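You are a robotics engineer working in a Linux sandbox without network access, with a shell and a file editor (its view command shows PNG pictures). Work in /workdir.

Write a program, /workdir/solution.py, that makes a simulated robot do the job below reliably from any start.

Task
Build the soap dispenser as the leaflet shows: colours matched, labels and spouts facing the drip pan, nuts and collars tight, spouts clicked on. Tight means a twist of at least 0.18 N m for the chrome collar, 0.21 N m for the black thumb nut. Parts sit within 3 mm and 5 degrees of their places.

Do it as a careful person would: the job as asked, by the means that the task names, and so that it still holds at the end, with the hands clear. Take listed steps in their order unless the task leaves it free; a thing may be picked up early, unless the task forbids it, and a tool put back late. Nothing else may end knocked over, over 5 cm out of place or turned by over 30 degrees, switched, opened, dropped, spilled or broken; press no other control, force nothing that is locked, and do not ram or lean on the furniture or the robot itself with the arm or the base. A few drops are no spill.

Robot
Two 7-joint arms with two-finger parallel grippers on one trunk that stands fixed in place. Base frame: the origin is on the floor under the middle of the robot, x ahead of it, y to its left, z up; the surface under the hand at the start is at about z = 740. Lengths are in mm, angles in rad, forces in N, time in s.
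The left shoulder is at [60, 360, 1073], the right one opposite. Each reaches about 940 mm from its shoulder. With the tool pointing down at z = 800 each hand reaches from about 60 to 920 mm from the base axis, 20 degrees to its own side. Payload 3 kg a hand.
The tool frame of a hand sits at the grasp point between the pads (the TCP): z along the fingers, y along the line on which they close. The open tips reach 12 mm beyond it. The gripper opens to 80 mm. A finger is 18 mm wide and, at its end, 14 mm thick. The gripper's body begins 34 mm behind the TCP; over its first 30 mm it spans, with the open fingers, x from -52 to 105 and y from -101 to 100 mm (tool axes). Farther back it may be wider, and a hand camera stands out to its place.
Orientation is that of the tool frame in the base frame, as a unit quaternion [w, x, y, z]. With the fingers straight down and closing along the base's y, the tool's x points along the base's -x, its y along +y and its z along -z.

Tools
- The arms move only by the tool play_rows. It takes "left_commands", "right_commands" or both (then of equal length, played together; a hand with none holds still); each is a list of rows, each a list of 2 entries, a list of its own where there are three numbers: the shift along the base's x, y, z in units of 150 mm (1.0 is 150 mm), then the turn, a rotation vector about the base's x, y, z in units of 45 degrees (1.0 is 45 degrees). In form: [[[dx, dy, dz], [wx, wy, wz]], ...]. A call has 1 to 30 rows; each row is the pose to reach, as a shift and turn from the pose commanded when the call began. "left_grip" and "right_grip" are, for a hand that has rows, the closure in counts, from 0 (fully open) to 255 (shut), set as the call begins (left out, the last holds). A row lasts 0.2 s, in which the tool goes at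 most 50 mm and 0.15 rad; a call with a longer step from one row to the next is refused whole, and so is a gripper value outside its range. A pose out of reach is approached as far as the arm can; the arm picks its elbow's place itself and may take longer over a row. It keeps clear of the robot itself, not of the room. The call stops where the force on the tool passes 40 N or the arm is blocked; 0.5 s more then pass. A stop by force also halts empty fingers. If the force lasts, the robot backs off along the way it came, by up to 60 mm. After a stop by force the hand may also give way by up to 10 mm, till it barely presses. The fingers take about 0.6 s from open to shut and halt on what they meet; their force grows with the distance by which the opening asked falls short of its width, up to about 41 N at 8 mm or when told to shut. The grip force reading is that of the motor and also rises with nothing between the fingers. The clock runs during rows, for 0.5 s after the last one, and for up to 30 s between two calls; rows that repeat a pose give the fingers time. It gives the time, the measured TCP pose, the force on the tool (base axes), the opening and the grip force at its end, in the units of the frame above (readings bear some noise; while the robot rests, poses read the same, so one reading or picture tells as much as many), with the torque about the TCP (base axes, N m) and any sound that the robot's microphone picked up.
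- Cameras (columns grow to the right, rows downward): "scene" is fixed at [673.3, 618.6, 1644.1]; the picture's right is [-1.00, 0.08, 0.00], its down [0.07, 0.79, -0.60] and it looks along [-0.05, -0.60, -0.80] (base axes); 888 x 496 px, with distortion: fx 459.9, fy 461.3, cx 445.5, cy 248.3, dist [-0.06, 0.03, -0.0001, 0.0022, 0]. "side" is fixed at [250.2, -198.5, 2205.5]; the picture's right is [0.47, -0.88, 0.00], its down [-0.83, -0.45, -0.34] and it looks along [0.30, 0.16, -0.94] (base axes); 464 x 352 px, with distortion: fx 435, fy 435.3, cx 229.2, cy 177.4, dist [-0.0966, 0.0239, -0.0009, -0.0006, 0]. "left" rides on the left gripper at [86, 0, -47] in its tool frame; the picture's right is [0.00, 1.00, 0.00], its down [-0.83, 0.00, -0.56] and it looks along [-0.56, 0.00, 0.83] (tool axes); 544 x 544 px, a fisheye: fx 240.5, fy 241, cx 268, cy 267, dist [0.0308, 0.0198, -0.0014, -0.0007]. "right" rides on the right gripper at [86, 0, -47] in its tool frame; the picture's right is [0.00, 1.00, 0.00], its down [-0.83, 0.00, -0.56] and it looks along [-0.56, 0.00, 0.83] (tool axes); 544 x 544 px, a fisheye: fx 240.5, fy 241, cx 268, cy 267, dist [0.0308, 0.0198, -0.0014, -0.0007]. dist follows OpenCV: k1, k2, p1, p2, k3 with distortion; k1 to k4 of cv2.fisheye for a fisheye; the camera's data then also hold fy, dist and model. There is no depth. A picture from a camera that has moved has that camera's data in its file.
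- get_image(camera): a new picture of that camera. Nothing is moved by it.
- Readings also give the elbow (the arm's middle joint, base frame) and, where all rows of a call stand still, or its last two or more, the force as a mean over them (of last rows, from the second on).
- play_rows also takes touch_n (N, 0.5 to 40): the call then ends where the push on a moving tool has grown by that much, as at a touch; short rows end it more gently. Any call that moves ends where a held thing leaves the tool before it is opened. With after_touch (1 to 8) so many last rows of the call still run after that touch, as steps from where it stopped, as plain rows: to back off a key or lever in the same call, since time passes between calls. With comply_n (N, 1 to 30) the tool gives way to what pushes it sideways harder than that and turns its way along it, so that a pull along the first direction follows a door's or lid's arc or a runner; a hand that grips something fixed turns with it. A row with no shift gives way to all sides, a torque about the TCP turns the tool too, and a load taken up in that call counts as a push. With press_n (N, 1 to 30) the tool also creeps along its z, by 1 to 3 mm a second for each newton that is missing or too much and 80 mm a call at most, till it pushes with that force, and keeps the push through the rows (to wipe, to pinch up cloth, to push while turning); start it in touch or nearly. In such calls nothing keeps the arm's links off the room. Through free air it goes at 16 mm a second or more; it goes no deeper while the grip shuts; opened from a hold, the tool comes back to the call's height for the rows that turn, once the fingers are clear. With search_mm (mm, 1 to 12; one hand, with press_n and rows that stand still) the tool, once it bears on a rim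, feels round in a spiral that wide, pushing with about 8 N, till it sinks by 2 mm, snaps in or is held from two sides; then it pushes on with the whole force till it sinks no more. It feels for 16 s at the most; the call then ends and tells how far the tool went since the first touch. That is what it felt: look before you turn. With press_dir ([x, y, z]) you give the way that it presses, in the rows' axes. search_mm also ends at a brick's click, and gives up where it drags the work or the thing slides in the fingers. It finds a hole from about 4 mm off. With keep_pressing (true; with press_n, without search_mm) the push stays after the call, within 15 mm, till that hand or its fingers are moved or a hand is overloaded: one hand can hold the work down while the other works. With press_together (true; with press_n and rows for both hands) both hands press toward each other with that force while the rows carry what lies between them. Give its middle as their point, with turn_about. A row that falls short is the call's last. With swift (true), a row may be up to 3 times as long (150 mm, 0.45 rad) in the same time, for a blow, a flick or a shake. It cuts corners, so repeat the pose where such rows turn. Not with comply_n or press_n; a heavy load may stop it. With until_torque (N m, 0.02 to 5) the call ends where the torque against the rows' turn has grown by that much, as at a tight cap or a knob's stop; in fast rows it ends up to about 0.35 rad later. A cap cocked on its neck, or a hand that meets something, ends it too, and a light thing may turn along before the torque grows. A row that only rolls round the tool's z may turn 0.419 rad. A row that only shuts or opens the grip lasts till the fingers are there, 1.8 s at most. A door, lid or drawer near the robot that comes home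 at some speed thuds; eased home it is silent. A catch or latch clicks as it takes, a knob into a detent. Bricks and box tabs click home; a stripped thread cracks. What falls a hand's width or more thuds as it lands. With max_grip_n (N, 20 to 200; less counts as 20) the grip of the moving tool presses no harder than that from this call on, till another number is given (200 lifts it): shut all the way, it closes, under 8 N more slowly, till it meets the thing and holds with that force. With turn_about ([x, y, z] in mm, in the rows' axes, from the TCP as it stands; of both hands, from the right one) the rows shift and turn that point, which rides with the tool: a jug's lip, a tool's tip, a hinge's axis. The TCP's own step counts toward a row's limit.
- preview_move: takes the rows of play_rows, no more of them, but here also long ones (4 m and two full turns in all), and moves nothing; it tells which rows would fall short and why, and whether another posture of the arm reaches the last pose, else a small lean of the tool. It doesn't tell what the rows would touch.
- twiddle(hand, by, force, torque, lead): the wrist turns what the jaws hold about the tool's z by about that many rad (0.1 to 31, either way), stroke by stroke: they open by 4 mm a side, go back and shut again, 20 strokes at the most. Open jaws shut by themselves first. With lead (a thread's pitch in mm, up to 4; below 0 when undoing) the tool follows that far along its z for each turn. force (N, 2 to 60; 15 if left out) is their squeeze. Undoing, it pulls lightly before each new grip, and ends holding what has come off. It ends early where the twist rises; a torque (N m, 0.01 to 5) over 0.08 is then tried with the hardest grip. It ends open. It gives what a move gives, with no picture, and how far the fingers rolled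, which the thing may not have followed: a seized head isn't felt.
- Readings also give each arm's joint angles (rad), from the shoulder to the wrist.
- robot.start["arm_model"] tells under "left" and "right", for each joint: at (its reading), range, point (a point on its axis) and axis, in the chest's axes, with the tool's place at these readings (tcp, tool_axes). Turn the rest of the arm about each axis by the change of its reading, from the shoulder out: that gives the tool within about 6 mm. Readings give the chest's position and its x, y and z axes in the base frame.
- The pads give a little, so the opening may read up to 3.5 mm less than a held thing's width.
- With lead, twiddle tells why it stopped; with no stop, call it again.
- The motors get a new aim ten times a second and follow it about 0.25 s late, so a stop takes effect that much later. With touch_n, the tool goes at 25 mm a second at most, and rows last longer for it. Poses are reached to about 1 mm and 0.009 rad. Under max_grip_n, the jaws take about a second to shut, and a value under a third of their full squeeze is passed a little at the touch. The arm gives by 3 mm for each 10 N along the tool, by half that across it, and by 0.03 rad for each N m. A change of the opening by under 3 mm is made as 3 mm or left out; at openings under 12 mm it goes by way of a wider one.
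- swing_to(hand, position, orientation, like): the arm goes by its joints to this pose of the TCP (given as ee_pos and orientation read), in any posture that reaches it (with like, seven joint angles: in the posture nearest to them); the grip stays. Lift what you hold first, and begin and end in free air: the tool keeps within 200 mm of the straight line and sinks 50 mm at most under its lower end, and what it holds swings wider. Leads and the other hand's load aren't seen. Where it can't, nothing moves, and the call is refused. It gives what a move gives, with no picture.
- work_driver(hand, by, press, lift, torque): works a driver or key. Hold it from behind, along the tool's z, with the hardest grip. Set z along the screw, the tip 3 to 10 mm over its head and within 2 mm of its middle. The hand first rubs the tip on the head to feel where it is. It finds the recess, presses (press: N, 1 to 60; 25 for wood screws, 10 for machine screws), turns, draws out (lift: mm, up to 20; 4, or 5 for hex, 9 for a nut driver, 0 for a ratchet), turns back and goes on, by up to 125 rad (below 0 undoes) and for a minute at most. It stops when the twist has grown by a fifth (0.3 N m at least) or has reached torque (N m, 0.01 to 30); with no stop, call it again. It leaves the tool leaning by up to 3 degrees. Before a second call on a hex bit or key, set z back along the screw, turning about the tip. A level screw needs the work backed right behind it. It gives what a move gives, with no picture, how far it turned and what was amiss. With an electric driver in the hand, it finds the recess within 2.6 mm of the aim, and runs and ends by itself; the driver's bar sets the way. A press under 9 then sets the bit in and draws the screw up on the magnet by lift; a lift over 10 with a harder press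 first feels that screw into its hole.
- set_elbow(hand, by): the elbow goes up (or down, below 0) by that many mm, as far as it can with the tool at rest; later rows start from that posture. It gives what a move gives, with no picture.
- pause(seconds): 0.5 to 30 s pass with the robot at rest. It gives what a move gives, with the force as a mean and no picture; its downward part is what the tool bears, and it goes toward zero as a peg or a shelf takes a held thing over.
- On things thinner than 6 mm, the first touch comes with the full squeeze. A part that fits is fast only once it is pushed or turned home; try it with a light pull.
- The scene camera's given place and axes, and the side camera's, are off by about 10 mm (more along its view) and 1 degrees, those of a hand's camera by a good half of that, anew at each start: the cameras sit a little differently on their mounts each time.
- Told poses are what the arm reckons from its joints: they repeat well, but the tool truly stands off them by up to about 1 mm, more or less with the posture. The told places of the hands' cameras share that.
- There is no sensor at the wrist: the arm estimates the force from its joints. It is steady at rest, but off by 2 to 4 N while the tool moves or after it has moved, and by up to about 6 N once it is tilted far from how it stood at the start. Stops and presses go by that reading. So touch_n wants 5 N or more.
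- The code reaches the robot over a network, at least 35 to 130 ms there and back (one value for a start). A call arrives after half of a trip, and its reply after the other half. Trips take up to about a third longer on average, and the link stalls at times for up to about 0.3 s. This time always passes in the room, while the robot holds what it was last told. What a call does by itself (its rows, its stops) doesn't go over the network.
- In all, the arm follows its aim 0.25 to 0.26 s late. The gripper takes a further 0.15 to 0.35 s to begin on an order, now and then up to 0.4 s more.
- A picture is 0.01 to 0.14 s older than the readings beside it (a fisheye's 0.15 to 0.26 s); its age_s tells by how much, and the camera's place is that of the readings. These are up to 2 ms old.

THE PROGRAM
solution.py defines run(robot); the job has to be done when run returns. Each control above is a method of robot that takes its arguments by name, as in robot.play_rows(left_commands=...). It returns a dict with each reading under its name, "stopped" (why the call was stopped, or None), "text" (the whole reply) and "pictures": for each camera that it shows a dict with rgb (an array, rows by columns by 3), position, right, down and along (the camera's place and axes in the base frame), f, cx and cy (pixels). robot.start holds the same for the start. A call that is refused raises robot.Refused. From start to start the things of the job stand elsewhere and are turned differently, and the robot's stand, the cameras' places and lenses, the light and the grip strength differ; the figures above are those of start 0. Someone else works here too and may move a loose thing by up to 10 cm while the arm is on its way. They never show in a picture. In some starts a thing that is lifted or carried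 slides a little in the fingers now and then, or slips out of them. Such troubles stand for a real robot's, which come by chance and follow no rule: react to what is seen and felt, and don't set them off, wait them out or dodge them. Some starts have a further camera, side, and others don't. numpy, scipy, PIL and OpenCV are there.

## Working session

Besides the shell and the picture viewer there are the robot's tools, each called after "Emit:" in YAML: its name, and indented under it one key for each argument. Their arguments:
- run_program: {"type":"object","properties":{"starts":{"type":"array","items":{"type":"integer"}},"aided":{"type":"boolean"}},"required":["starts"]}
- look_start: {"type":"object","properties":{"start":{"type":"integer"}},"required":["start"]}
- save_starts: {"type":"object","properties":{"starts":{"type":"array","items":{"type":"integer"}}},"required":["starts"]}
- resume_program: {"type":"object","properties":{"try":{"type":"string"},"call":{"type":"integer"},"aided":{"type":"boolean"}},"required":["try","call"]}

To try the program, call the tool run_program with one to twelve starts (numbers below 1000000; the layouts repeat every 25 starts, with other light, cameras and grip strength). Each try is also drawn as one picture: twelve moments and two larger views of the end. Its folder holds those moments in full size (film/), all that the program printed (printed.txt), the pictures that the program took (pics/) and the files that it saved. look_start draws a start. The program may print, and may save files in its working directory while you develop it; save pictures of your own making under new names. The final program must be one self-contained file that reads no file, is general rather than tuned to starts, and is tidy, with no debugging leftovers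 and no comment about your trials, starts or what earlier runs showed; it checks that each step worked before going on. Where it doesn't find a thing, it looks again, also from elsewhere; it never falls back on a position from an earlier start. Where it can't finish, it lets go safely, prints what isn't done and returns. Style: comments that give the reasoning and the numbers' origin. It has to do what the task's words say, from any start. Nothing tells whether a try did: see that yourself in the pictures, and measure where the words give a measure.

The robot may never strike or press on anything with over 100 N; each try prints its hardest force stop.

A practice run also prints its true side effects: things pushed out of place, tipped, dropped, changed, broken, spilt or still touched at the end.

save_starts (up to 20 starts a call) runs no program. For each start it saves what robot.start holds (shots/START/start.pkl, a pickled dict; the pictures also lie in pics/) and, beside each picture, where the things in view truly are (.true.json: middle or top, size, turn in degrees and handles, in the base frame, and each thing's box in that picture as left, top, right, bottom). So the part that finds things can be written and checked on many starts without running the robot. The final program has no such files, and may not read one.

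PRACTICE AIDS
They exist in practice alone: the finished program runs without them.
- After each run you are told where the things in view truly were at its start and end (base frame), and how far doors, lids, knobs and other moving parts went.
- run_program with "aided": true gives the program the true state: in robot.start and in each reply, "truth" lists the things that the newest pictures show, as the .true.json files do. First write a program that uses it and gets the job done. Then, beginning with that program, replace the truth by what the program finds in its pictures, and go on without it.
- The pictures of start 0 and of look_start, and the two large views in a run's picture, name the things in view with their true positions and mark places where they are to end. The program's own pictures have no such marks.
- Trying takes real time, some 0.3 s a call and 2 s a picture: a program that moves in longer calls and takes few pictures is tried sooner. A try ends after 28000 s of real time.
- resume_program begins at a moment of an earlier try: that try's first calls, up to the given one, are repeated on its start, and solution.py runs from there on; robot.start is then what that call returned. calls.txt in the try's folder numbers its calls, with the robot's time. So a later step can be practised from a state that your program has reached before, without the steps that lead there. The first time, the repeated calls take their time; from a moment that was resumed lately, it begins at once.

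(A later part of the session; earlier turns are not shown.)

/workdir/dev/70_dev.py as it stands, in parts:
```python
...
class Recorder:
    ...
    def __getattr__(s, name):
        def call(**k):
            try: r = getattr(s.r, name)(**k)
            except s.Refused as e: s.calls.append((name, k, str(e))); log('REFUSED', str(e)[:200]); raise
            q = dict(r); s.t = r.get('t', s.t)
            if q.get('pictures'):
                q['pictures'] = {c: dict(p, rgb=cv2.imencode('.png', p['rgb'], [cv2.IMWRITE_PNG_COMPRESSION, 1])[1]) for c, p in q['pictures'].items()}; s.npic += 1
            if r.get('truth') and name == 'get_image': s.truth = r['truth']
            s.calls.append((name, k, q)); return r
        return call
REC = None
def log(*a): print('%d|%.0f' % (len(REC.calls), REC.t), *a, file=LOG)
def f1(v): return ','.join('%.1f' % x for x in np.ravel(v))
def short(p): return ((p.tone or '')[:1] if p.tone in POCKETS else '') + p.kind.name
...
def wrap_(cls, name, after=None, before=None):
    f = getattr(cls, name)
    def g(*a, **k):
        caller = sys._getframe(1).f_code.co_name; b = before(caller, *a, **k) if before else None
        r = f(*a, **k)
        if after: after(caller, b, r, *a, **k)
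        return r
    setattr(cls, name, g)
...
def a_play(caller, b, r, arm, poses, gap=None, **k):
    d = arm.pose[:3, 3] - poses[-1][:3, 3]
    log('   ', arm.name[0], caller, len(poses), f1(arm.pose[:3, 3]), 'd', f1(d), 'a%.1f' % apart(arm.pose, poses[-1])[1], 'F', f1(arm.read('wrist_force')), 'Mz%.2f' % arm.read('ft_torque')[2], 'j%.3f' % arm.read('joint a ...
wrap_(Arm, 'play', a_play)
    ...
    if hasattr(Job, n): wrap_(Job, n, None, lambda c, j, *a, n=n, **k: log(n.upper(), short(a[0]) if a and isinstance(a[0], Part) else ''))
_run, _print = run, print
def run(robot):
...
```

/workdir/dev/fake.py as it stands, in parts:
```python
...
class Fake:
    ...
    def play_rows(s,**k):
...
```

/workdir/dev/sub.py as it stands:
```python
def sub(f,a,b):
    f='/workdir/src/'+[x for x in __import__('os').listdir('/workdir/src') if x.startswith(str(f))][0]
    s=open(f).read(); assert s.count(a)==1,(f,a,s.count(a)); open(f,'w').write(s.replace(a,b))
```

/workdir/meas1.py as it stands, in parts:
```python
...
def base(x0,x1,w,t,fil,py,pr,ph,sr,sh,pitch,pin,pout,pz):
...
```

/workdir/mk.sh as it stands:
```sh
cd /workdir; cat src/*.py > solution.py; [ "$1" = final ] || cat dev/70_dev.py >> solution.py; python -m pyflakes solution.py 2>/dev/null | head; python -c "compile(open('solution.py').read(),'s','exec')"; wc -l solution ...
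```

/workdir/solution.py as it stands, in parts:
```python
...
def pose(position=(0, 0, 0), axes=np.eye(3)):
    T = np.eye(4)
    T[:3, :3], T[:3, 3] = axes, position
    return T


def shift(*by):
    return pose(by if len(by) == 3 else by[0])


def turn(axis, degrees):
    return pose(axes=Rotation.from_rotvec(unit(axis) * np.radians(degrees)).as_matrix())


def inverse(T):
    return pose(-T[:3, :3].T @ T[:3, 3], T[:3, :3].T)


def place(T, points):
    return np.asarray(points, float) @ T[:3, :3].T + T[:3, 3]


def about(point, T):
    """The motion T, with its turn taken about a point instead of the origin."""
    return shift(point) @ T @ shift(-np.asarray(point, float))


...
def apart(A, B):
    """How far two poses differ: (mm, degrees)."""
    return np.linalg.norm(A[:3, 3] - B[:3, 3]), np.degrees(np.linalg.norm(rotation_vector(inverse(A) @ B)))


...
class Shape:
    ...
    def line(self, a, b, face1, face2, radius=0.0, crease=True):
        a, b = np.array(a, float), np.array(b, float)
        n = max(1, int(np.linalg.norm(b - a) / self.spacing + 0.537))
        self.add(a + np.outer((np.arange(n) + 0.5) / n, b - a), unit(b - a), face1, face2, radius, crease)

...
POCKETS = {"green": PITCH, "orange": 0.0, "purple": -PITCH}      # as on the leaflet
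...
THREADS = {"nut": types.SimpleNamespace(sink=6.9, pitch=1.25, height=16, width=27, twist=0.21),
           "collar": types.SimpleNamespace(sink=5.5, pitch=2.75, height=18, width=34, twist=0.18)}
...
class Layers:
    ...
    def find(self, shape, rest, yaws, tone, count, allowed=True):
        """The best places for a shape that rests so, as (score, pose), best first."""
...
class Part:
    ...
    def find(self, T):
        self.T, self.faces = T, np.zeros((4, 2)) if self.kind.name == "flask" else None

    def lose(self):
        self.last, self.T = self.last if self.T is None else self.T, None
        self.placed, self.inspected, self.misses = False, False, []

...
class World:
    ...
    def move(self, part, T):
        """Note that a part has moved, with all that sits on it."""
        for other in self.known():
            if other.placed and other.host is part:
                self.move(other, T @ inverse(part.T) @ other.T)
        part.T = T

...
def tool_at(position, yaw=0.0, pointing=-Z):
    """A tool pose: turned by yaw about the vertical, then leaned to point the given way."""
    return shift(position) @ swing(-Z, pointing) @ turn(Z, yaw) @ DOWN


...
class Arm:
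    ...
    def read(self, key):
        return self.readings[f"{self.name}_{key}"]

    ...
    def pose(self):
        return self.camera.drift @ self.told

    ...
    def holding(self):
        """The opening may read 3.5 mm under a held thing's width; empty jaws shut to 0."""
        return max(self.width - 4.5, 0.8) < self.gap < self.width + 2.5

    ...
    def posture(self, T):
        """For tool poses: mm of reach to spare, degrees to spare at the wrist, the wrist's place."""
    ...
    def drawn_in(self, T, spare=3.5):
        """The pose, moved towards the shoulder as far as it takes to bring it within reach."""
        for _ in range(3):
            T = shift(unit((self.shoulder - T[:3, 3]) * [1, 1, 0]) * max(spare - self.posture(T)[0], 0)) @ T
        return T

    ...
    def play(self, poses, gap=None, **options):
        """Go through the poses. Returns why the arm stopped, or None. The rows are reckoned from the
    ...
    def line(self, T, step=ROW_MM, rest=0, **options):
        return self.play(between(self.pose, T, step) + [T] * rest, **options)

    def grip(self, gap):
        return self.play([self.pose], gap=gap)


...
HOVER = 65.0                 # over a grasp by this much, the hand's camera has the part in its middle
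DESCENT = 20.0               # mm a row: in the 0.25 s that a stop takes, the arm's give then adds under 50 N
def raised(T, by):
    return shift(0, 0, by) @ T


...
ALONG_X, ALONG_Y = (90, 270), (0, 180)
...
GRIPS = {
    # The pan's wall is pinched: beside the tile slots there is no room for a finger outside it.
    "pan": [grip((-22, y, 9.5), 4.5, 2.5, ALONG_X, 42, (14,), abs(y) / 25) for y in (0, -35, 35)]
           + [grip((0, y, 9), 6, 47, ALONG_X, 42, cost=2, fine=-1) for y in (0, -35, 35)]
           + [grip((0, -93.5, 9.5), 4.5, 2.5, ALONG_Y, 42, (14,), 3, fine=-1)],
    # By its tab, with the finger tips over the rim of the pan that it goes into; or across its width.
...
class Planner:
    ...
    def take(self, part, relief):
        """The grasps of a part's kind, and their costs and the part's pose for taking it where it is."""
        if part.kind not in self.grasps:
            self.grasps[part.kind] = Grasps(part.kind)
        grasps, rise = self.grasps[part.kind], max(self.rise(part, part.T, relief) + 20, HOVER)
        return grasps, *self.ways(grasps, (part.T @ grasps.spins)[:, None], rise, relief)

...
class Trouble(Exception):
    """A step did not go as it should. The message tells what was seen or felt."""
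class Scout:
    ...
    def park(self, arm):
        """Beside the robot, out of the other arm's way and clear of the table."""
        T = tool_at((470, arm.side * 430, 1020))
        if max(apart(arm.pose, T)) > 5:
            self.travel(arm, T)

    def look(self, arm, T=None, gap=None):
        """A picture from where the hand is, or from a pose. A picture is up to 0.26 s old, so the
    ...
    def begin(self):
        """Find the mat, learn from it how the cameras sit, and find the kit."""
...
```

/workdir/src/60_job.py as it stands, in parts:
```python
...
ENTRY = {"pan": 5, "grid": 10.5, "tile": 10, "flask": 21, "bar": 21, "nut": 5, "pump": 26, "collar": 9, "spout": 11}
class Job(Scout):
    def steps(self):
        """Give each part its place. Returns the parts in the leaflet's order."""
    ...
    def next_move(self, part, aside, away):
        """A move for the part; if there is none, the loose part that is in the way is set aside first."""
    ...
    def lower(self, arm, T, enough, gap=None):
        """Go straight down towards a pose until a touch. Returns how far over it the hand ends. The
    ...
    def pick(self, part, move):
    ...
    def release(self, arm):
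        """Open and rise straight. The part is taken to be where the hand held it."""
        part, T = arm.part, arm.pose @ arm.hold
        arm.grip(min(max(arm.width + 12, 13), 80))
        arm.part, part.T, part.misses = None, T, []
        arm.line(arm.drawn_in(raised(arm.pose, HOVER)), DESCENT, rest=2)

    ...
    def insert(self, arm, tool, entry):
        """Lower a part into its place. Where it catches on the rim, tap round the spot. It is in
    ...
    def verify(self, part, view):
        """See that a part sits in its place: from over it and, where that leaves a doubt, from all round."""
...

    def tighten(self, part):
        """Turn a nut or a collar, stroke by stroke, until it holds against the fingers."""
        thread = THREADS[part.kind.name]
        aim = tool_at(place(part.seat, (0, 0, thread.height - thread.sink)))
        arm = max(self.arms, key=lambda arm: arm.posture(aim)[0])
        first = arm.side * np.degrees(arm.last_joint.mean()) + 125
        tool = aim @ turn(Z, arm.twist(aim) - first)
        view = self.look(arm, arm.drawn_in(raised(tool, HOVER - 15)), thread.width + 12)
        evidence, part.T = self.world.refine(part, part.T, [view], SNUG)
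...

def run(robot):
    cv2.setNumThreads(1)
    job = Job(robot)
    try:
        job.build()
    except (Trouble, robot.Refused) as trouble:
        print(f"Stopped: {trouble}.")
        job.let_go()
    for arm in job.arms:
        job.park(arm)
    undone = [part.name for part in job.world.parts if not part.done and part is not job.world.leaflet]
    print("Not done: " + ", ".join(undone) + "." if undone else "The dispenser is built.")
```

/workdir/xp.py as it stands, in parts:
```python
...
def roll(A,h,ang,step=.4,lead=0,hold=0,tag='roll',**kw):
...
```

```bash
cd /workdir && python3 - <<'E'
import sys; sys.path.insert(0,'dev')
from sub import sub
s=open('src/60_job.py').read()
a=s.index("    def tighten(self, part):"); b=s.index("def run(robot):")
new='''    def stroke(self, arm, thread, most, test):
        """Shut on a threaded part, turn it by up to so much, and let go. Returns how far the hand
        turned, and the twist (N m) that the part held against it in the end."""
        start = arm.twist(arm.pose)
        arm.grip(0)
        arm.width = thread.width
        if not arm.holding:
            raise Trouble(f"the jaws shut to {arm.gap} mm, not {thread.width}")
        if not test:
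            arm.roll(most, 20, thread.pitch, until_torque=0.35)
        arm.roll(12, 3, thread.pitch, until_torque=0.6)
        turned, torque, joint = start - arm.twist(arm.pose), arm.read("ft_torque")[2], arm.read("joint angles")[6]
        arm.grip(thread.width + 10)
        # The torque reading is rough. The wrist gives by 0.03 rad for each N m, and how far it
        # springs back as the jaws open tells the twist better.
        return turned, 0.25 * (torque - arm.read("ft_torque")[2]) + 0.75 * arm.side * (joint - arm.read("joint angles")[6]) / 0.03

    def tighten(self, part):
        """Turn a nut or a collar, stroke by stroke, until it holds against the fingers."""
        thread = THREADS[part.kind.name]
        aim = tool_at(place(part.seat, (0, 0, thread.height - thread.sink)))
        arm = max(self.arms, key=lambda arm: arm.posture(aim)[0])
        first = arm.side * np.degrees(arm.last_joint.mean()) + 125
        tool = aim @ turn(Z, arm.twist(aim) - first)
        over = arm.drawn_in(raised(tool, HOVER - 15))
        self.look(arm, over, thread.width + 12)
        if self.lower(arm, tool, 1.5) > 2.5:
            arm.line(over, DESCENT)
            part.lose()
            raise Trouble("the hand cannot get down to it")
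        turned, held = 0.0, 0
        while turned < 360 * (thread.sink / thread.pitch + 2.5) and held < 2:
            at = first - arm.twist(arm.pose)
            if at > 200:
                arm.roll(-at, 23, thread.pitch)
                at = 0
                if apart(arm.pose, tool)[0] > 0.8:
                    arm.play([tool])
            angle, twist = self.stroke(arm, thread, 235 - at, held)
            turned, held = turned + angle, held + 1 if twist > 0.8 * thread.twist else 0
        arm.line(arm.drawn_in(raised(arm.pose, HOVER - 15)), DESCENT, rest=2)
        part.tight = held == 2
        self.verify(part, self.look(arm))
        if not part.tight:
            raise Trouble("it does not get tight")


'''
open('src/60_job.py','w').write(s[:a]+new+s[b:])
sub(40,'''    def grip(self, gap):
''','''    def roll(self, degrees, step, pitch, **options):
        """Turn clockwise about the vertical, sinking with a thread. No error in the pose is taken
        out: against a part that is held, that would drag the base along."""
        start, angles = self.pose, np.linspace(0, degrees, int(np.ceil(abs(degrees) / step)) + 1)[1:]
        return self.play([shift(0, 0, -pitch * a / 360) @ about(start[:3, 3], turn(Z, -a)) @ start for a in angles], **options)

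    def grip(self, gap):
''')
sub(40,'''        return max(self.width - 4.5, 0.8) < self.gap < self.width + 2.5''','''        return max(self.width - 4.5, 0.8) < self.gap < self.width + 2.5 and self.read("finger_force") > 8''')
s=open('dev/70_dev.py').read()
s=s.replace("_run, _print = run, print","wrap_(Job, 'stroke', lambda c, b, r, *a: log('TWIST %.0f %.2f' % r))\n_run, _print = run, print")
s=s.replace("'g%.1f/%.0f' %","'q' + f1(np.take(arm.read('joint angles'), (0, 1, 2, 4))), 'g%.1f/%.0f' %")
open('dev/70_dev.py','w').write(s)
E
cat > dev/75_exp.py <<'E'

# ---- experiments
KEYS = {581.1: 0, 467.4: 1, 490.9: 2, 548.8: 3, 600.2: 4, 527.4: 5, 588.0: 6, 602.7: 7, 528.1: 8, 563.7: 9, 517.1: 10, 521.8: 11, 634.8: 12, 627.7: 13, 581.8: 14, 508.7: 15, 543.7: 16, 575.4: 17, 559.2: 18, 567.3: 19, 530.0: 20, 564.2: 21, 530.5: 22, 576.2: 23, 523.4: 24}
_build, _steps = Job.build, Job.steps
def only(*kinds): Job.steps = lambda j: [p for p in _steps(j) if p.kind.name in kinds]
def tr(j, arm, p):
    j.look(arm); t = [t for t in REC.truth if p.kind.name in t['name'] and (p.tone not in POCKETS or p.tone in t['name'])]
    return 'truth ' + (f1(np.array(t[0]['centre']) - place(p.seat, p.kind.middle)) + ' ' + str({k: v for k, v in t[0].items() if k not in ('centre', 'name', 'box', 'boxes')})[:130] if t else '-')
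def trials(j, part, offsets, wide=3):
    j.find(part); move = j.next_move(part, False, [])
    j.look(move.arm, raised(move.start @ move.grasp, HOVER), move.opening)
    j.pick(part, move); arm = move.arm; spin = inverse(part.seat) @ move.to; entry = ENTRY[part.kind.name]
    tool = part.seat @ spin @ inverse(arm.hold)
    j.look(arm, raised(tool, 35))
    for k, (dx, dy) in enumerate(offsets):
        aim = shift(dx, dy, 0) @ tool; t0 = REC.t
        arm.line(raised(aim, entry + 6), DESCENT); arm.play([raised(aim, entry + 1)] * 2)
        r = j.robot.play_rows(**{arm.name + '_commands': [[[0, 0, 0], [0, 0, 0]]] * 3}, press_n=8, search_mm=wide, press_dir=[0, 0, -1])
        j.readings.update(r)
        log('TRIAL', short(part), dx, dy, 'end', f1(arm.pose[:3, 3] - tool[:3, 3]), 'F', f1(arm.read('wrist_force')), '%.1fs' % (REC.t - t0), tr(j, arm, part), '|', r['stopped'], '|', [l for l in r['text'].split('\n') if not l.startswith(('left_', 'right_', 'chest', 't:'))])
        if k + 1 < len(offsets): arm.line(raised(arm.pose, 18), 10)
    j.release(arm); part.placed = True
    log('END', tr(j, arm, part))
def build(j):
    n = KEYS[j.robot.start['left_ee_pos'][0]]; w = j.world
    if n in (4, 10): only('flask', 'bar', 'nut'); return _build(j)
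    if n in (2, 13, 17): only('flask', 'pump', 'collar', 'spout'); return _build(j)
    j.begin(); w.base.placed = True; j.steps()
    if n in (0, 7): GRIPS['tile'] = [grip((-2, 0, 22), 6, 44, ALONG_Y, 42, (12, 8))]
    if n in (0, 7, 5):
        for t, o in zip(w.tiles, ([(0, 0), (0, 1.5), (0, -2.5)], [(1.5, 0), (-2.5, 0), (0, 0)], [(-1.5, -1.5), (1.5, 1.5), (1, -1)])): trials(j, t, o)
    if n == 3:
        for arm in j.arms:
            for f in (lambda: j.robot.set_elbow(hand=arm.name, by=300),):
                q, t0, T = arm.read('joint angles'), REC.t, arm.pose; r = f(); j.readings.update(r)
                log('ELBOW', q, arm.read('joint angles'), REC.t - t0, apart(T, arm.pose), r['text'][-300:])
            j.park(arm)
            q, t0, T = arm.read('joint angles'), REC.t, arm.pose
            r = j.robot.swing_to(hand=arm.name, position=arm.read('ee_pos'), orientation=arm.read('orientation'), like=[0, 0, 0, 2.4, 0, .9, 0]); j.readings.update(r)
            log('SWING', q, arm.read('joint angles'), REC.t - t0, apart(T, arm.pose), r['text'][-300:])
        trials(j, w.pan, [(0, 0), (0, 3), (3, 0), (-2.5, -2.5), (0, 0)], 4)
        trials(j, w.grid, [(0, 0), (0, 3), (3, 0), (-2.5, -2.5), (0, 0)], 4)
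Job.build = build
E
bash mk.sh && cat dev/75_exp.py >> solution.py && python -m pyflakes solution.py | head -5
```

```text
2163 solution.py
python3.13: No module named pyflakes
```

```bash
cd /workdir && python3 - <<'E'
s=open('dev/70_dev.py').read()
s=s.replace("        def call(**k):\n","        def call(**k):\n            if s.t > LIMIT: raise RuntimeError('time limit')\n").replace("REC = None\n","REC, LIMIT = None, 1900\n")
open('dev/70_dev.py','w').write(s)
E
echo "LIMIT = 800" >> dev/75_exp.py; bash mk.sh && cat dev/75_exp.py >> solution.py
```

```text
2164 solution.py
```

Emit:
run_program:
  starts: [0,7,5,3,4,10,2,13]
  aided: true

```text
start 0: the program ran to its end; ended at 223 s after 117 calls; force stops 0; side effects: none; picture: runs/018_start0/film.png
truly, at the start (base frame, mm): white drip pan middle [623.0, -60.0, 755.0], turned -90.0 degrees; steel grid middle [674.0, -449.0, 758.0], turned -89.0 degrees; green flask middle [791.0, 227.0, 803.0], turned -113.0 degrees; green name tile middle [628.0, 285.0, 762.0], turned -90.0 degrees; white pump middle [858.0, -290.0, 812.0], turned -90.0 degrees; orange flask middle [853.0, 295.0, 803.0], turned -90.0 degrees; orange name tile middle [628.0, 145.0, 762.0], turned -90.0 degrees; white pump middle [858.0, -345.0, 812.0], turned -90.0 degrees; purple flask middle [785.0, 141.0, 803.0], turned 82.0 degrees; purple name tile middle [628.0, 215.0, 762.0], turned -90.0 degrees; white pump middle [858.0, -400.0, 812.0], turned -90.0 degrees; steel locking bar middle [871.0, -60.0, 762.0], turned -90.0 degrees; chrome collar middle [602.0, 357.0, 749.0], turned 118.0 degrees; green spout middle [576.0, -377.0, 749.0], turned -104.0 degrees; chrome collar middle [771.0, 309.0, 757.0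], turned 61.0 degrees; orange spout middle [717.0, -270.0, 759.0], turned -57.0 degrees
truly, at the end (base frame, mm): white drip pan middle [623.0, -60.0, 755.0], turned -90.0 degrees; steel grid middle [674.0, -449.0, 758.0], turned -89.0 degrees; green flask middle [791.0, 227.0, 803.0], turned -114.0 degrees; green name tile middle [749.0, 12.0, 774.0], turned -90.0 degrees; white pump middle [858.0, -290.0, 812.0], turned -90.0 degrees; orange flask middle [853.0, 295.0, 803.0], turned -90.0 degrees; orange name tile middle [749.0, -60.0, 774.0], turned -90.0 degrees; white pump middle [858.0, -345.0, 812.0], turned -90.0 degrees; purple flask middle [785.0, 141.0, 803.0], turned 82.0 degrees; purple name tile middle [748.0, -132.0, 774.0], turned -90.0 degrees; white pump middle [858.0, -400.0, 812.0], turned -90.0 degrees; steel locking bar middle [871.0, -60.0, 762.0], turned -90.0 degrees; chrome collar middle [602.0, 357.0, 749.0], turned 118.0 degrees; green spout middle [576.0, -377.0, 749.0], turned -104.0 degrees; chrome collar middle [771.0, 309.0, 757.0], turned 61.0 degrees; orange spout middle [717.0, -270.0, 759.0], turned -57.0 degrees
117|223 Not done: bar, pump, pump, pump, green flask, orange flask, purple flask, pan, grid, green spout, orange spout, purple spout, nut, nut, collar, collar, collar.
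t 223 calls 117 pics 36 wall 504 cpu 47

start 7: the program ran to its end; ended at 224 s after 116 calls; force stops 0; side effects: none; picture: runs/018_start7/film.png
truly, at the start (base frame, mm): white drip pan middle [623.0, -10.0, 755.0], turned -90.0 degrees; steel grid middle [594.0, -354.0, 758.0], turned 86.0 degrees; green flask middle [768.0, 214.0, 803.0], turned 51.0 degrees; green name tile middle [628.0, 335.0, 762.0], turned -90.0 degrees; white pump middle [858.0, -240.0, 812.0], turned -90.0 degrees; orange flask middle [732.0, 440.0, 764.0], turned 36.0 degrees; orange name tile middle [628.0, 195.0, 762.0], turned -90.0 degrees; white pump middle [858.0, -295.0, 812.0], turned -90.0 degrees; purple flask middle [889.0, 188.0, 803.0], turned -163.0 degrees; purple name tile middle [628.0, 265.0, 762.0], turned -90.0 degrees; white pump middle [858.0, -350.0, 812.0], turned -90.0 degrees; steel locking bar middle [871.0, -10.0, 762.0], turned -90.0 degrees; chrome collar middle [779.0, 344.0, 757.0], turned -95.0 degrees; green spout middle [606.0, -221.0, 759.0], turned 75.0 degrees; chrome collar middle [774.0, 414.0, 749.0], turned -98.0 degrees; orange spout middle [776.0, -218.0, 759.0], turned -92.0 degrees
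truly, at the end (base frame, mm): white drip pan middle [623.0, -10.0, 755.0], turned -90.0 degrees; steel grid middle [594.0, -354.0, 758.0], turned 86.0 degrees; green flask middle [768.0, 214.0, 803.0], turned 51.0 degrees; green name tile middle [748.0, 62.0, 774.0], turned -90.0 degrees; white pump middle [858.0, -240.0, 812.0], turned -90.0 degrees; orange flask middle [732.0, 440.0, 764.0], turned 36.0 degrees; orange name tile middle [748.0, -10.0, 774.0], turned -90.0 degrees; white pump middle [858.0, -295.0, 812.0], turned -90.0 degrees; purple flask middle [889.0, 188.0, 803.0], turned -163.0 degrees; purple name tile middle [749.0, -81.0, 774.0], turned -90.0 degrees; white pump middle [858.0, -350.0, 812.0], turned -90.0 degrees; steel locking bar middle [871.0, -10.0, 762.0], turned -90.0 degrees; chrome collar middle [779.0, 344.0, 757.0], turned -95.0 degrees; green spout middle [606.0, -221.0, 759.0], turned 75.0 degrees; chrome collar middle [774.0, 414.0, 749.0], turned -98.0 degrees; orange spout middle [776.0, -218.0, 759.0], turned -92.0 degrees
116|224 Not done: bar, pump, pump, pump, green flask, orange flask, purple flask, pan, grid, green spout, orange spout, purple spout, nut, nut, collar, collar, collar.
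t 224 calls 116 pics 36 wall 531 cpu 51

start 5: the program ran to its end; ended at 251 s after 118 calls; force stops 0; side effects: none; picture: runs/018_start5/film.png
truly, at the start (base frame, mm): white drip pan middle [610.0, -79.0, 755.0], turned 105.0 degrees; steel grid middle [628.0, -320.0, 758.0], turned -90.0 degrees; green flask middle [894.0, 246.0, 803.0], turned -135.0 degrees; green name tile middle [628.0, 285.0, 762.0], turned -90.0 degrees; white pump middle [858.0, -290.0, 812.0], turned -90.0 degrees; orange flask middle [684.0, 167.0, 803.0], turned -48.0 degrees; orange name tile middle [628.0, 145.0, 762.0], turned -90.0 degrees; white pump middle [858.0, -345.0, 812.0], turned -90.0 degrees; purple flask middle [853.0, 145.0, 803.0], turned -90.0 degrees; purple name tile middle [628.0, 215.0, 762.0], turned -90.0 degrees; white pump middle [858.0, -400.0, 812.0], turned -90.0 degrees; steel locking bar middle [871.0, -60.0, 762.0], turned -90.0 degrees; chrome collar middle [773.0, 150.0, 757.0], turned -90.0 degrees; green spout middle [756.0, -493.0, 751.0], turned -123.0 degrees; chrome collar middle [589.0, 208.0, 757.0], turned 172.0 degrees; orange spout middle [702.0, -278.0, 759.0], turned -88.0 degrees
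truly, at the end (base frame, mm): white drip pan middle [610.0, -79.0, 755.0], turned 105.0 degrees; steel grid middle [628.0, -320.0, 758.0], turned -90.0 degrees; green flask middle [894.0, 246.0, 803.0], turned -135.0 degrees; green name tile middle [749.0, 14.0, 778.0], turned -91.0 degrees; white pump middle [858.0, -290.0, 812.0], turned -90.0 degrees; orange flask middle [684.0, 167.0, 803.0], turned -49.0 degrees; orange name tile middle [749.0, -59.0, 774.0], turned -90.0 degrees; white pump middle [858.0, -345.0, 812.0], turned -90.0 degrees; purple flask middle [853.0, 145.0, 803.0], turned -90.0 degrees; purple name tile middle [749.0, -131.0, 778.0], turned -90.0 degrees; white pump middle [858.0, -400.0, 812.0], turned -90.0 degrees; steel locking bar middle [871.0, -60.0, 762.0], turned -90.0 degrees; chrome collar middle [773.0, 150.0, 757.0], turned -90.0 degrees; green spout middle [756.0, -493.0, 751.0], turned -123.0 degrees; chrome collar middle [589.0, 208.0, 757.0], turned 172.0 degrees; orange spout middle [702.0, -278.0, 759.0], turned -88.0 degrees
118|252 Not done: bar, pump, pump, pump, green flask, orange flask, purple flask, pan, grid, green spout, orange spout, purple spout, nut, nut, collar, collar, collar.
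t 252 calls 118 pics 36 wall 538 cpu 39

start 3: the program ran to its end; ended at 293 s after 115 calls; force stops 0; side effects: none; picture: runs/018_start3/film.png
truly, at the start (base frame, mm): white drip pan middle [617.0, 7.0, 755.0], turned -109.0 degrees; steel grid middle [671.0, -326.0, 758.0], turned 93.0 degrees; green flask middle [877.0, 272.0, 803.0], turned 53.0 degrees; green name tile middle [628.0, 285.0, 762.0], turned -90.0 degrees; white pump middle [858.0, -290.0, 812.0], turned -90.0 degrees; orange flask middle [760.0, 365.0, 795.0], turned 147.0 degrees; orange name tile middle [628.0, 145.0, 762.0], turned -90.0 degrees; white pump middle [858.0, -345.0, 812.0], turned -90.0 degrees; purple flask middle [951.0, 222.0, 795.0], turned -92.0 degrees; purple name tile middle [628.0, 215.0, 762.0], turned -90.0 degrees; white pump middle [858.0, -400.0, 812.0], turned -90.0 degrees; steel locking bar middle [871.0, -60.0, 762.0], turned -90.0 degrees; chrome collar middle [773.0, 150.0, 757.0], turned -90.0 degrees; green spout middle [788.0, -441.0, 759.0], turned -58.0 degrees; chrome collar middle [824.0, 168.0, 757.0], turned -177.0 degrees; orange spout middle [623.0, -155.0, 759.0], turned 13.0 degrees
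truly, at the end (base frame, mm): white drip pan middle [714.0, -61.0, 767.0], turned -90.0 degrees; steel grid middle [715.0, -61.0, 774.0], turned 90.0 degrees; green flask middle [877.0, 272.0, 803.0], turned 53.0 degrees; green name tile middle [628.0, 285.0, 762.0], turned -90.0 degrees; white pump middle [858.0, -290.0, 812.0], turned -90.0 degrees; orange flask middle [760.0, 365.0, 795.0], turned 147.0 degrees; orange name tile middle [628.0, 145.0, 762.0], turned -90.0 degrees; white pump middle [858.0, -345.0, 812.0], turned -90.0 degrees; purple flask middle [951.0, 222.0, 795.0], turned -92.0 degrees; purple name tile middle [628.0, 215.0, 762.0], turned -90.0 degrees; white pump middle [858.0, -400.0, 812.0], turned -90.0 degrees; steel locking bar middle [871.0, -60.0, 762.0], turned -90.0 degrees; chrome collar middle [773.0, 150.0, 757.0], turned -90.0 degrees; green spout middle [788.0, -441.0, 759.0], turned -58.0 degrees; chrome collar middle [824.0, 168.0, 757.0], turned -177.0 degrees; orange spout middle [623.0, -155.0, 759.0], turned 13.0 degrees
115|293 Not done: bar, green tile, orange tile, purple tile, pump, pump, pump, green flask, orange flask, purple flask, green spout, orange spout, purple spout, nut, nut, collar, collar, collar.
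t 293 calls 115 pics 34 wall 731 cpu 46

start 4: the program ran to its end; ended at 800 s after 510 calls; force stops 0; side effects: none; picture: runs/018_start4/film.png
truly, at the start (base frame, mm): white drip pan middle [623.0, -60.0, 755.0], turned -90.0 degrees; steel grid middle [628.0, -320.0, 758.0], turned -90.0 degrees; green flask middle [861.0, 160.0, 803.0], turned -92.0 degrees; green name tile middle [628.0, 285.0, 762.0], turned -90.0 degrees; white pump middle [858.0, -290.0, 812.0], turned -90.0 degrees; orange flask middle [807.0, 287.0, 803.0], turned -98.0 degrees; orange name tile middle [628.0, 145.0, 762.0], turned -90.0 degrees; white pump middle [858.0, -345.0, 812.0], turned -90.0 degrees; purple flask middle [932.0, 233.0, 800.0], turned -134.0 degrees; purple name tile middle [628.0, 215.0, 762.0], turned -90.0 degrees; white pump middle [858.0, -400.0, 812.0], turned -90.0 degrees; steel locking bar middle [871.0, -60.0, 762.0], turned -90.0 degrees; chrome collar middle [724.0, 179.0, 757.0], turned 170.0 degrees; green spout middle [844.0, -545.0, 751.0], turned 66.0 degrees; chrome collar middle [798.0, 156.0, 757.0], turned 50.0 degrees; orange spout middle [787.0, -271.0, 759.0], turned -49.0 degrees
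truly, at the end (base frame, mm): white drip pan middle [635.0, -95.0, 755.0], turned -90.0 degrees; steel grid middle [628.0, -320.0, 758.0], turned -90.0 degrees; green flask middle [861.0, 160.0, 803.0], turned -92.0 degrees; green name tile middle [628.0, 285.0, 762.0], turned -90.0 degrees; white pump middle [858.0, -290.0, 812.0], turned -90.0 degrees; orange flask middle [807.0, 287.0, 803.0], turned -98.0 degrees; orange name tile middle [628.0, 145.0, 762.0], turned -90.0 degrees; white pump middle [858.0, -345.0, 812.0], turned -90.0 degrees; purple flask middle [933.0, 233.0, 800.0], turned -134.0 degrees; purple name tile middle [628.0, 215.0, 762.0], turned -90.0 degrees; white pump middle [858.0, -400.0, 812.0], turned -90.0 degrees; steel locking bar middle [871.0, -60.0, 762.0], turned -90.0 degrees; chrome collar middle [724.0, 179.0, 757.0], turned 170.0 degrees; green spout middle [844.0, -545.0, 751.0], turned 66.0 degrees; chrome collar middle [798.0, 156.0, 757.0], turned 50.0 degrees; orange spout middle [787.0, -271.0, 759.0], turned -49.0 degrees
153|265 pan: the hand met something on its way down
273|447 green flask: the bar could not be put in its place
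403|638 pan: it slipped out of the fingers
e 1849, in bring
    self.set_down(move.arm, move.to)
    ~~~~~~~~~~~~~^^^^^^^^^^^^^^^^^^^
  File "solution.py", line 1959, in set_down
    self.release(arm)
    ~~~~~~~~~~~~^^^^^
  File "solution.py", line 1946, in release
    arm.line(arm.drawn_in(raised(arm.pose, HOVER)), DESCENT, rest=2)
    ~~~~~~~~^^^^^^^^^^^^^^^^^^^^^^^^^^^^^^^^^^^^^^^^^^^^^^^^^^^^^^^^
  File "solution.py", line 1274, in line
    return self.play(between(self.pose, T, step) + [T] * rest, **options)
           ~~~~~~~~~^^^^^^^^^^^^^^^^^^^^^^^^^^^^^^^^^^^^^^^^^^^^^^^^^^^^^
  File "solution.py", line 2124, in g
    r = f(*a, **k)
  File "solution.py", line 1265, in play
    reply = self.robot.play_rows(**{self.name + "_commands": rows}, **options)
  File "solution.py", line 2104, in call
    if s.t > LIMIT: raise RuntimeError('time limit')
                    ^^^^^^^^^^^^^^^^^^^^^^^^^^^^^^^^
RuntimeError: time limit

t 800 calls 510 pics 103 wall 1134 cpu 102

start 10: the program ran to its end; ended at 800 s after 504 calls; force stops 0; side effects: none; picture: runs/018_start10/film.png
truly, at the start (base frame, mm): white drip pan middle [623.0, -10.0, 755.0], turned -90.0 degrees; steel grid middle [629.0, -351.0, 758.0], turned 75.0 degrees; green flask middle [690.0, 231.0, 803.0], turned -108.0 degrees; green name tile middle [628.0, 335.0, 762.0], turned -90.0 degrees; white pump middle [858.0, -240.0, 812.0], turned -90.0 degrees; orange flask middle [884.0, 340.0, 803.0], turned -174.0 degrees; orange name tile middle [628.0, 195.0, 762.0], turned -90.0 degrees; white pump middle [858.0, -295.0, 812.0], turned -90.0 degrees; purple flask middle [872.0, 186.0, 803.0], turned -144.0 degrees; purple name tile middle [628.0, 265.0, 762.0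], turned -90.0 degrees; white pump middle [858.0, -350.0, 812.0], turned -90.0 degrees; steel locking bar middle [871.0, -10.0, 762.0], turned -90.0 degrees; chrome collar middle [578.0, 239.0, 754.0], turned 143.0 degrees; green spout middle [861.0, -426.0, 751.0], turned 21.0 degrees; chrome collar middle [819.0, 265.0, 757.0], turned -145.0 degrees; orange spout middle [790.0, -218.0, 759.0], turned -177.0 degrees
truly, at the end (base frame, mm): white drip pan middle [634.0, -92.0, 755.0], turned -90.0 degrees; steel grid middle [629.0, -351.0, 758.0], turned 75.0 degrees; green flask middle [690.0, 231.0, 803.0], turned -108.0 degrees; green name tile middle [628.0, 335.0, 762.0], turned -90.0 degrees; white pump middle [858.0, -240.0, 812.0], turned -90.0 degrees; orange flask middle [884.0, 340.0, 803.0], turned -174.0 degrees; orange name tile middle [628.0, 195.0, 762.0], turned -90.0 degrees; white pump middle [858.0, -295.0, 812.0], turned -90.0 degrees; purple flask middle [872.0, 186.0, 803.0], turned -144.0 degrees; purple name tile middle [628.0, 265.0, 762.0], turned -90.0 degrees; white pump middle [858.0, -350.0, 812.0], turned -90.0 degrees; steel locking bar middle [871.0, -10.0, 762.0], turned -90.0 degrees; chrome collar middle [578.0, 239.0, 754.0], turned 143.0 degrees; green spout middle [861.0, -426.0, 751.0], turned 21.0 degrees; chrome collar middle [819.0, 265.0, 757.0], turned -145.0 degrees; orange spout middle [790.0, -218.0, 759.0], turned -177.0 degrees
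94|176 pan: it slipped out of the fingers
234|392 pan: it slipped out of the fingers
296|492 green flask: the bar could not be put in its place
^^^^^^^^^^^^^^^^^^^
  File "solution.py", line 1843, in bring
    move = self.next_move(part, by_the_mat, [away] if aside else [])
  File "solution.py", line 1817, in next_move
    self.bring(other, away=part.middle)
    ~~~~~~~~~~^^^^^^^^^^^^^^^^^^^^^^^^^
  File "solution.py", line 1845, in bring
    self.pick(part, move)
    ~~~~~~~~~^^^^^^^^^^^^
  File "solution.py", line 1899, in pick
    arm.grip(0)
    ~~~~~~~~^^^
  File "solution.py", line 1283, in grip
    return self.play([self.pose], gap=gap)
           ~~~~~~~~~^^^^^^^^^^^^^^^^^^^^^^
  File "solution.py", line 2124, in g
    r = f(*a, **k)
  File "solution.py", line 1265, in play
    reply = self.robot.play_rows(**{self.name + "_commands": rows}, **options)
  File "solution.py", line 2104, in call
    if s.t > LIMIT: raise RuntimeError('time limit')
                    ^^^^^^^^^^^^^^^^^^^^^^^^^^^^^^^^
RuntimeError: time limit

t 800 calls 504 pics 101 wall 1141 cpu 110

start 2: the program ran to its end; ended at 801 s after 413 calls; force stops 0; side effects: none; picture: runs/018_start2/film.png
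truly, at the start (base frame, mm): white drip pan middle [600.0, -23.0, 755.0], turned -101.0 degrees; steel grid middle [665.0, -323.0, 758.0], turned 82.0 degrees; green flask middle [855.0, 186.0, 803.0], turned 128.0 degrees; green name tile middle [628.0, 285.0, 762.0], turned -90.0 degrees; white pump middle [858.0, -290.0, 812.0], turned -90.0 degrees; orange flask middle [800.0, 312.0, 803.0], turned 163.0 degrees; orange name tile middle [628.0, 145.0, 762.0], turned -90.0 degrees; white pump middle [858.0, -345.0, 812.0], turned -90.0 degrees; purple flask middle [958.0, 297.0, 795.0], turned -84.0 degrees; purple name tile middle [628.0, 215.0, 762.0], turned -90.0 degrees; white pump middle [858.0, -400.0, 812.0], turned -90.0 degrees; steel locking bar middle [871.0, -60.0, 762.0], turned -90.0 degrees; chrome collar middle [773.0, 150.0, 757.0], turned -90.0 degrees; green spout middle [771.0, -359.0, 759.0], turned 38.0 degrees; chrome collar middle [692.0, 169.0, 757.0], turned -31.0 degrees; orange spout middle [750.0, -275.0, 759.0], turned -90.0 degrees
truly, at the end (base frame, mm): white drip pan middle [600.0, -23.0, 755.0], turned -101.0 degrees; steel grid middle [665.0, -323.0, 758.0], turned 82.0 degrees; green flask middle [783.0, 12.0, 815.0], turned -91.0 degrees; green name tile middle [628.0, 285.0, 762.0], turned -90.0 degrees; white pump middle [783.0, 12.0, 841.0], turned -71.0 degrees; orange flask middle [783.0, -60.0, 815.0], turned -90.0 degrees; orange name tile middle [628.0, 145.0, 762.0], turned -90.0 degrees; white pump middle [784.0, -61.0, 841.0], turned -62.0 degrees; purple flask middle [783.0, -132.0, 815.0], turned -89.0 degrees; purple name tile middle [628.0, 215.0, 762.0], turned -90.0 degrees; white pump middle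 [783.0, -132.0, 841.0], turned -73.0 degrees; steel locking bar middle [871.0, -60.0, 762.0], turned -90.0 degrees; chrome collar middle [773.0, 150.0, 757.0], turned -90.0 degrees; green spout middle [771.0, -359.0, 759.0], turned 38.0 degrees; chrome collar middle [692.0, 169.0, 757.0], turned -31.0 degrees; orange spout middle [750.0, -275.0, 759.0], turned -90.0 degrees
197|367 collar: it is not where it was
245|466 collar: it is not where it was
319|608 collar: it is nowhere to be seen
337|659 collar: it is not where it was
410|787 collar: it is nowhere to be seen
py", line 1719, in find
    self.review(place(part.last, part.kind.middle))
    ~~~~~~~~~~~^^^^^^^^^^^^^^^^^^^^^^^^^^^^^^^^^^^^
  File "solution.py", line 2124, in g
    r = f(*a, **k)
  File "solution.py", line 1678, in review
    views = self.look_round(spots[spots[:, 2] > TABLE], 5, (HIGH, HIGH + 45))
  File "solution.py", line 1670, in look_round
    return [self.look(arm, T, 80) for _, _, arm, T in sorted(chosen, key=lambda c: (c[2] is not chosen[0][2], c[2].twist(c[3])))]
            ~~~~~~~~~^^^^^^^^^^^^
  File "solution.py", line 1588, in look
    arm.view = View(self.robot.get_image(camera=arm.name)["pictures"][arm.name], arm.camera, arm.told, arm.gap)
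                    ~~~~~~~~~~~~~~~~~~~~^^^^^^^^^^^^^^^^^
  File "solution.py", line 2104, in call
    if s.t > LIMIT: raise RuntimeError('time limit')
                    ^^^^^^^^^^^^^^^^^^^^^^^^^^^^^^^^
RuntimeError: time limit

t 801 calls 413 pics 135 wall 1185 cpu 87

start 13: the program ran to its end; ended at 801 s after 425 calls; force stops 0; side effects: none; picture: runs/018_start13/film.png
truly, at the start (base frame, mm): white drip pan middle [623.0, -10.0, 755.0], turned -90.0 degrees; steel grid middle [645.0, -393.0, 758.0], turned -167.0 degrees; green flask middle [836.0, 202.0, 803.0], turned -151.0 degrees; green name tile middle [628.0, 335.0, 762.0], turned -90.0 degrees; white pump middle [858.0, -240.0, 812.0], turned -90.0 degrees; orange flask middle [845.0, 281.0, 803.0], turned -158.0 degrees; orange name tile middle [628.0, 195.0, 762.0], turned -90.0 degrees; white pump middle [858.0, -295.0, 812.0], turned -90.0 degrees; purple flask middle [941.0, 314.0, 799.0], turned -29.0 degrees; purple name tile middle [628.0, 265.0, 762.0], turned -90.0 degrees; white pump middle [858.0, -350.0, 812.0], turned -90.0 degrees; steel locking bar middle [871.0, -10.0, 762.0], turned -90.0 degrees; chrome collar middle [583.0, 267.0, 756.0], turned 108.0 degrees; green spout middle [728.0, -492.0, 751.0], turned -17.0 degrees; chrome collar middle [750.0, 276.0, 757.0], turned 172.0 degrees; orange spout middle [731.0, -212.0, 759.0], turned 126.0 degrees
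truly, at the end (base frame, mm): white drip pan middle [623.0, -10.0, 755.0], turned -90.0 degrees; steel grid middle [645.0, -393.0, 758.0], turned -167.0 degrees; green flask middle [783.0, 62.0, 815.0], turned -91.0 degrees; green name tile middle [628.0, 335.0, 762.0], turned -90.0 degrees; white pump middle [783.0, 61.0, 841.0], turned -77.0 degrees; orange flask middle [783.0, -10.0, 815.0], turned -89.0 degrees; orange name tile middle [628.0, 195.0, 762.0], turned -90.0 degrees; white pump middle [783.0, -11.0, 841.0], turned -61.0 degrees; purple flask middle [783.0, -82.0, 815.0], turned -90.0 degrees; purple name tile middle [628.0, 265.0, 762.0], turned -90.0 degrees; white pump middle [782.0, -82.0, 841.0], turned -75.0 degrees; steel locking bar middle [871.0, -10.0, 762.0], turned -90.0 degrees; chrome collar middle [583.0, 266.0, 756.0], turned 107.0 degrees; green spout middle [728.0, -492.0, 751.0], turned -17.0 degrees; chrome collar middle [783.0, 62.0, 874.0], turned 156.0 degrees; orange spout middle [731.0, -212.0, 759.0], turned 126.0 degrees
167|314 collar: it is not where it was
216|416 collar: it is not where it was
291|547 collar: it is nowhere to be seen
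340|645 collar: it is not where it was
415|778 collar: it is nowhere to be seen
py", line 1719, in find
    self.review(place(part.last, part.kind.middle))
    ~~~~~~~~~~~^^^^^^^^^^^^^^^^^^^^^^^^^^^^^^^^^^^^
  File "solution.py", line 2124, in g
    r = f(*a, **k)
  File "solution.py", line 1678, in review
    views = self.look_round(spots[spots[:, 2] > TABLE], 5, (HIGH, HIGH + 45))
  File "solution.py", line 1670, in look_round
    return [self.look(arm, T, 80) for _, _, arm, T in sorted(chosen, key=lambda c: (c[2] is not chosen[0][2], c[2].twist(c[3])))]
            ~~~~~~~~~^^^^^^^^^^^^
  File "solution.py", line 1588, in look
    arm.view = View(self.robot.get_image(camera=arm.name)["pictures"][arm.name], arm.camera, arm.told, arm.gap)
                    ~~~~~~~~~~~~~~~~~~~~^^^^^^^^^^^^^^^^^
  File "solution.py", line 2104, in call
    if s.t > LIMIT: raise RuntimeError('time limit')
                    ^^^^^^^^^^^^^^^^^^^^^^^^^^^^^^^^
RuntimeError: time limit

t 800 calls 425 pics 166 wall 1152 cpu 104
```

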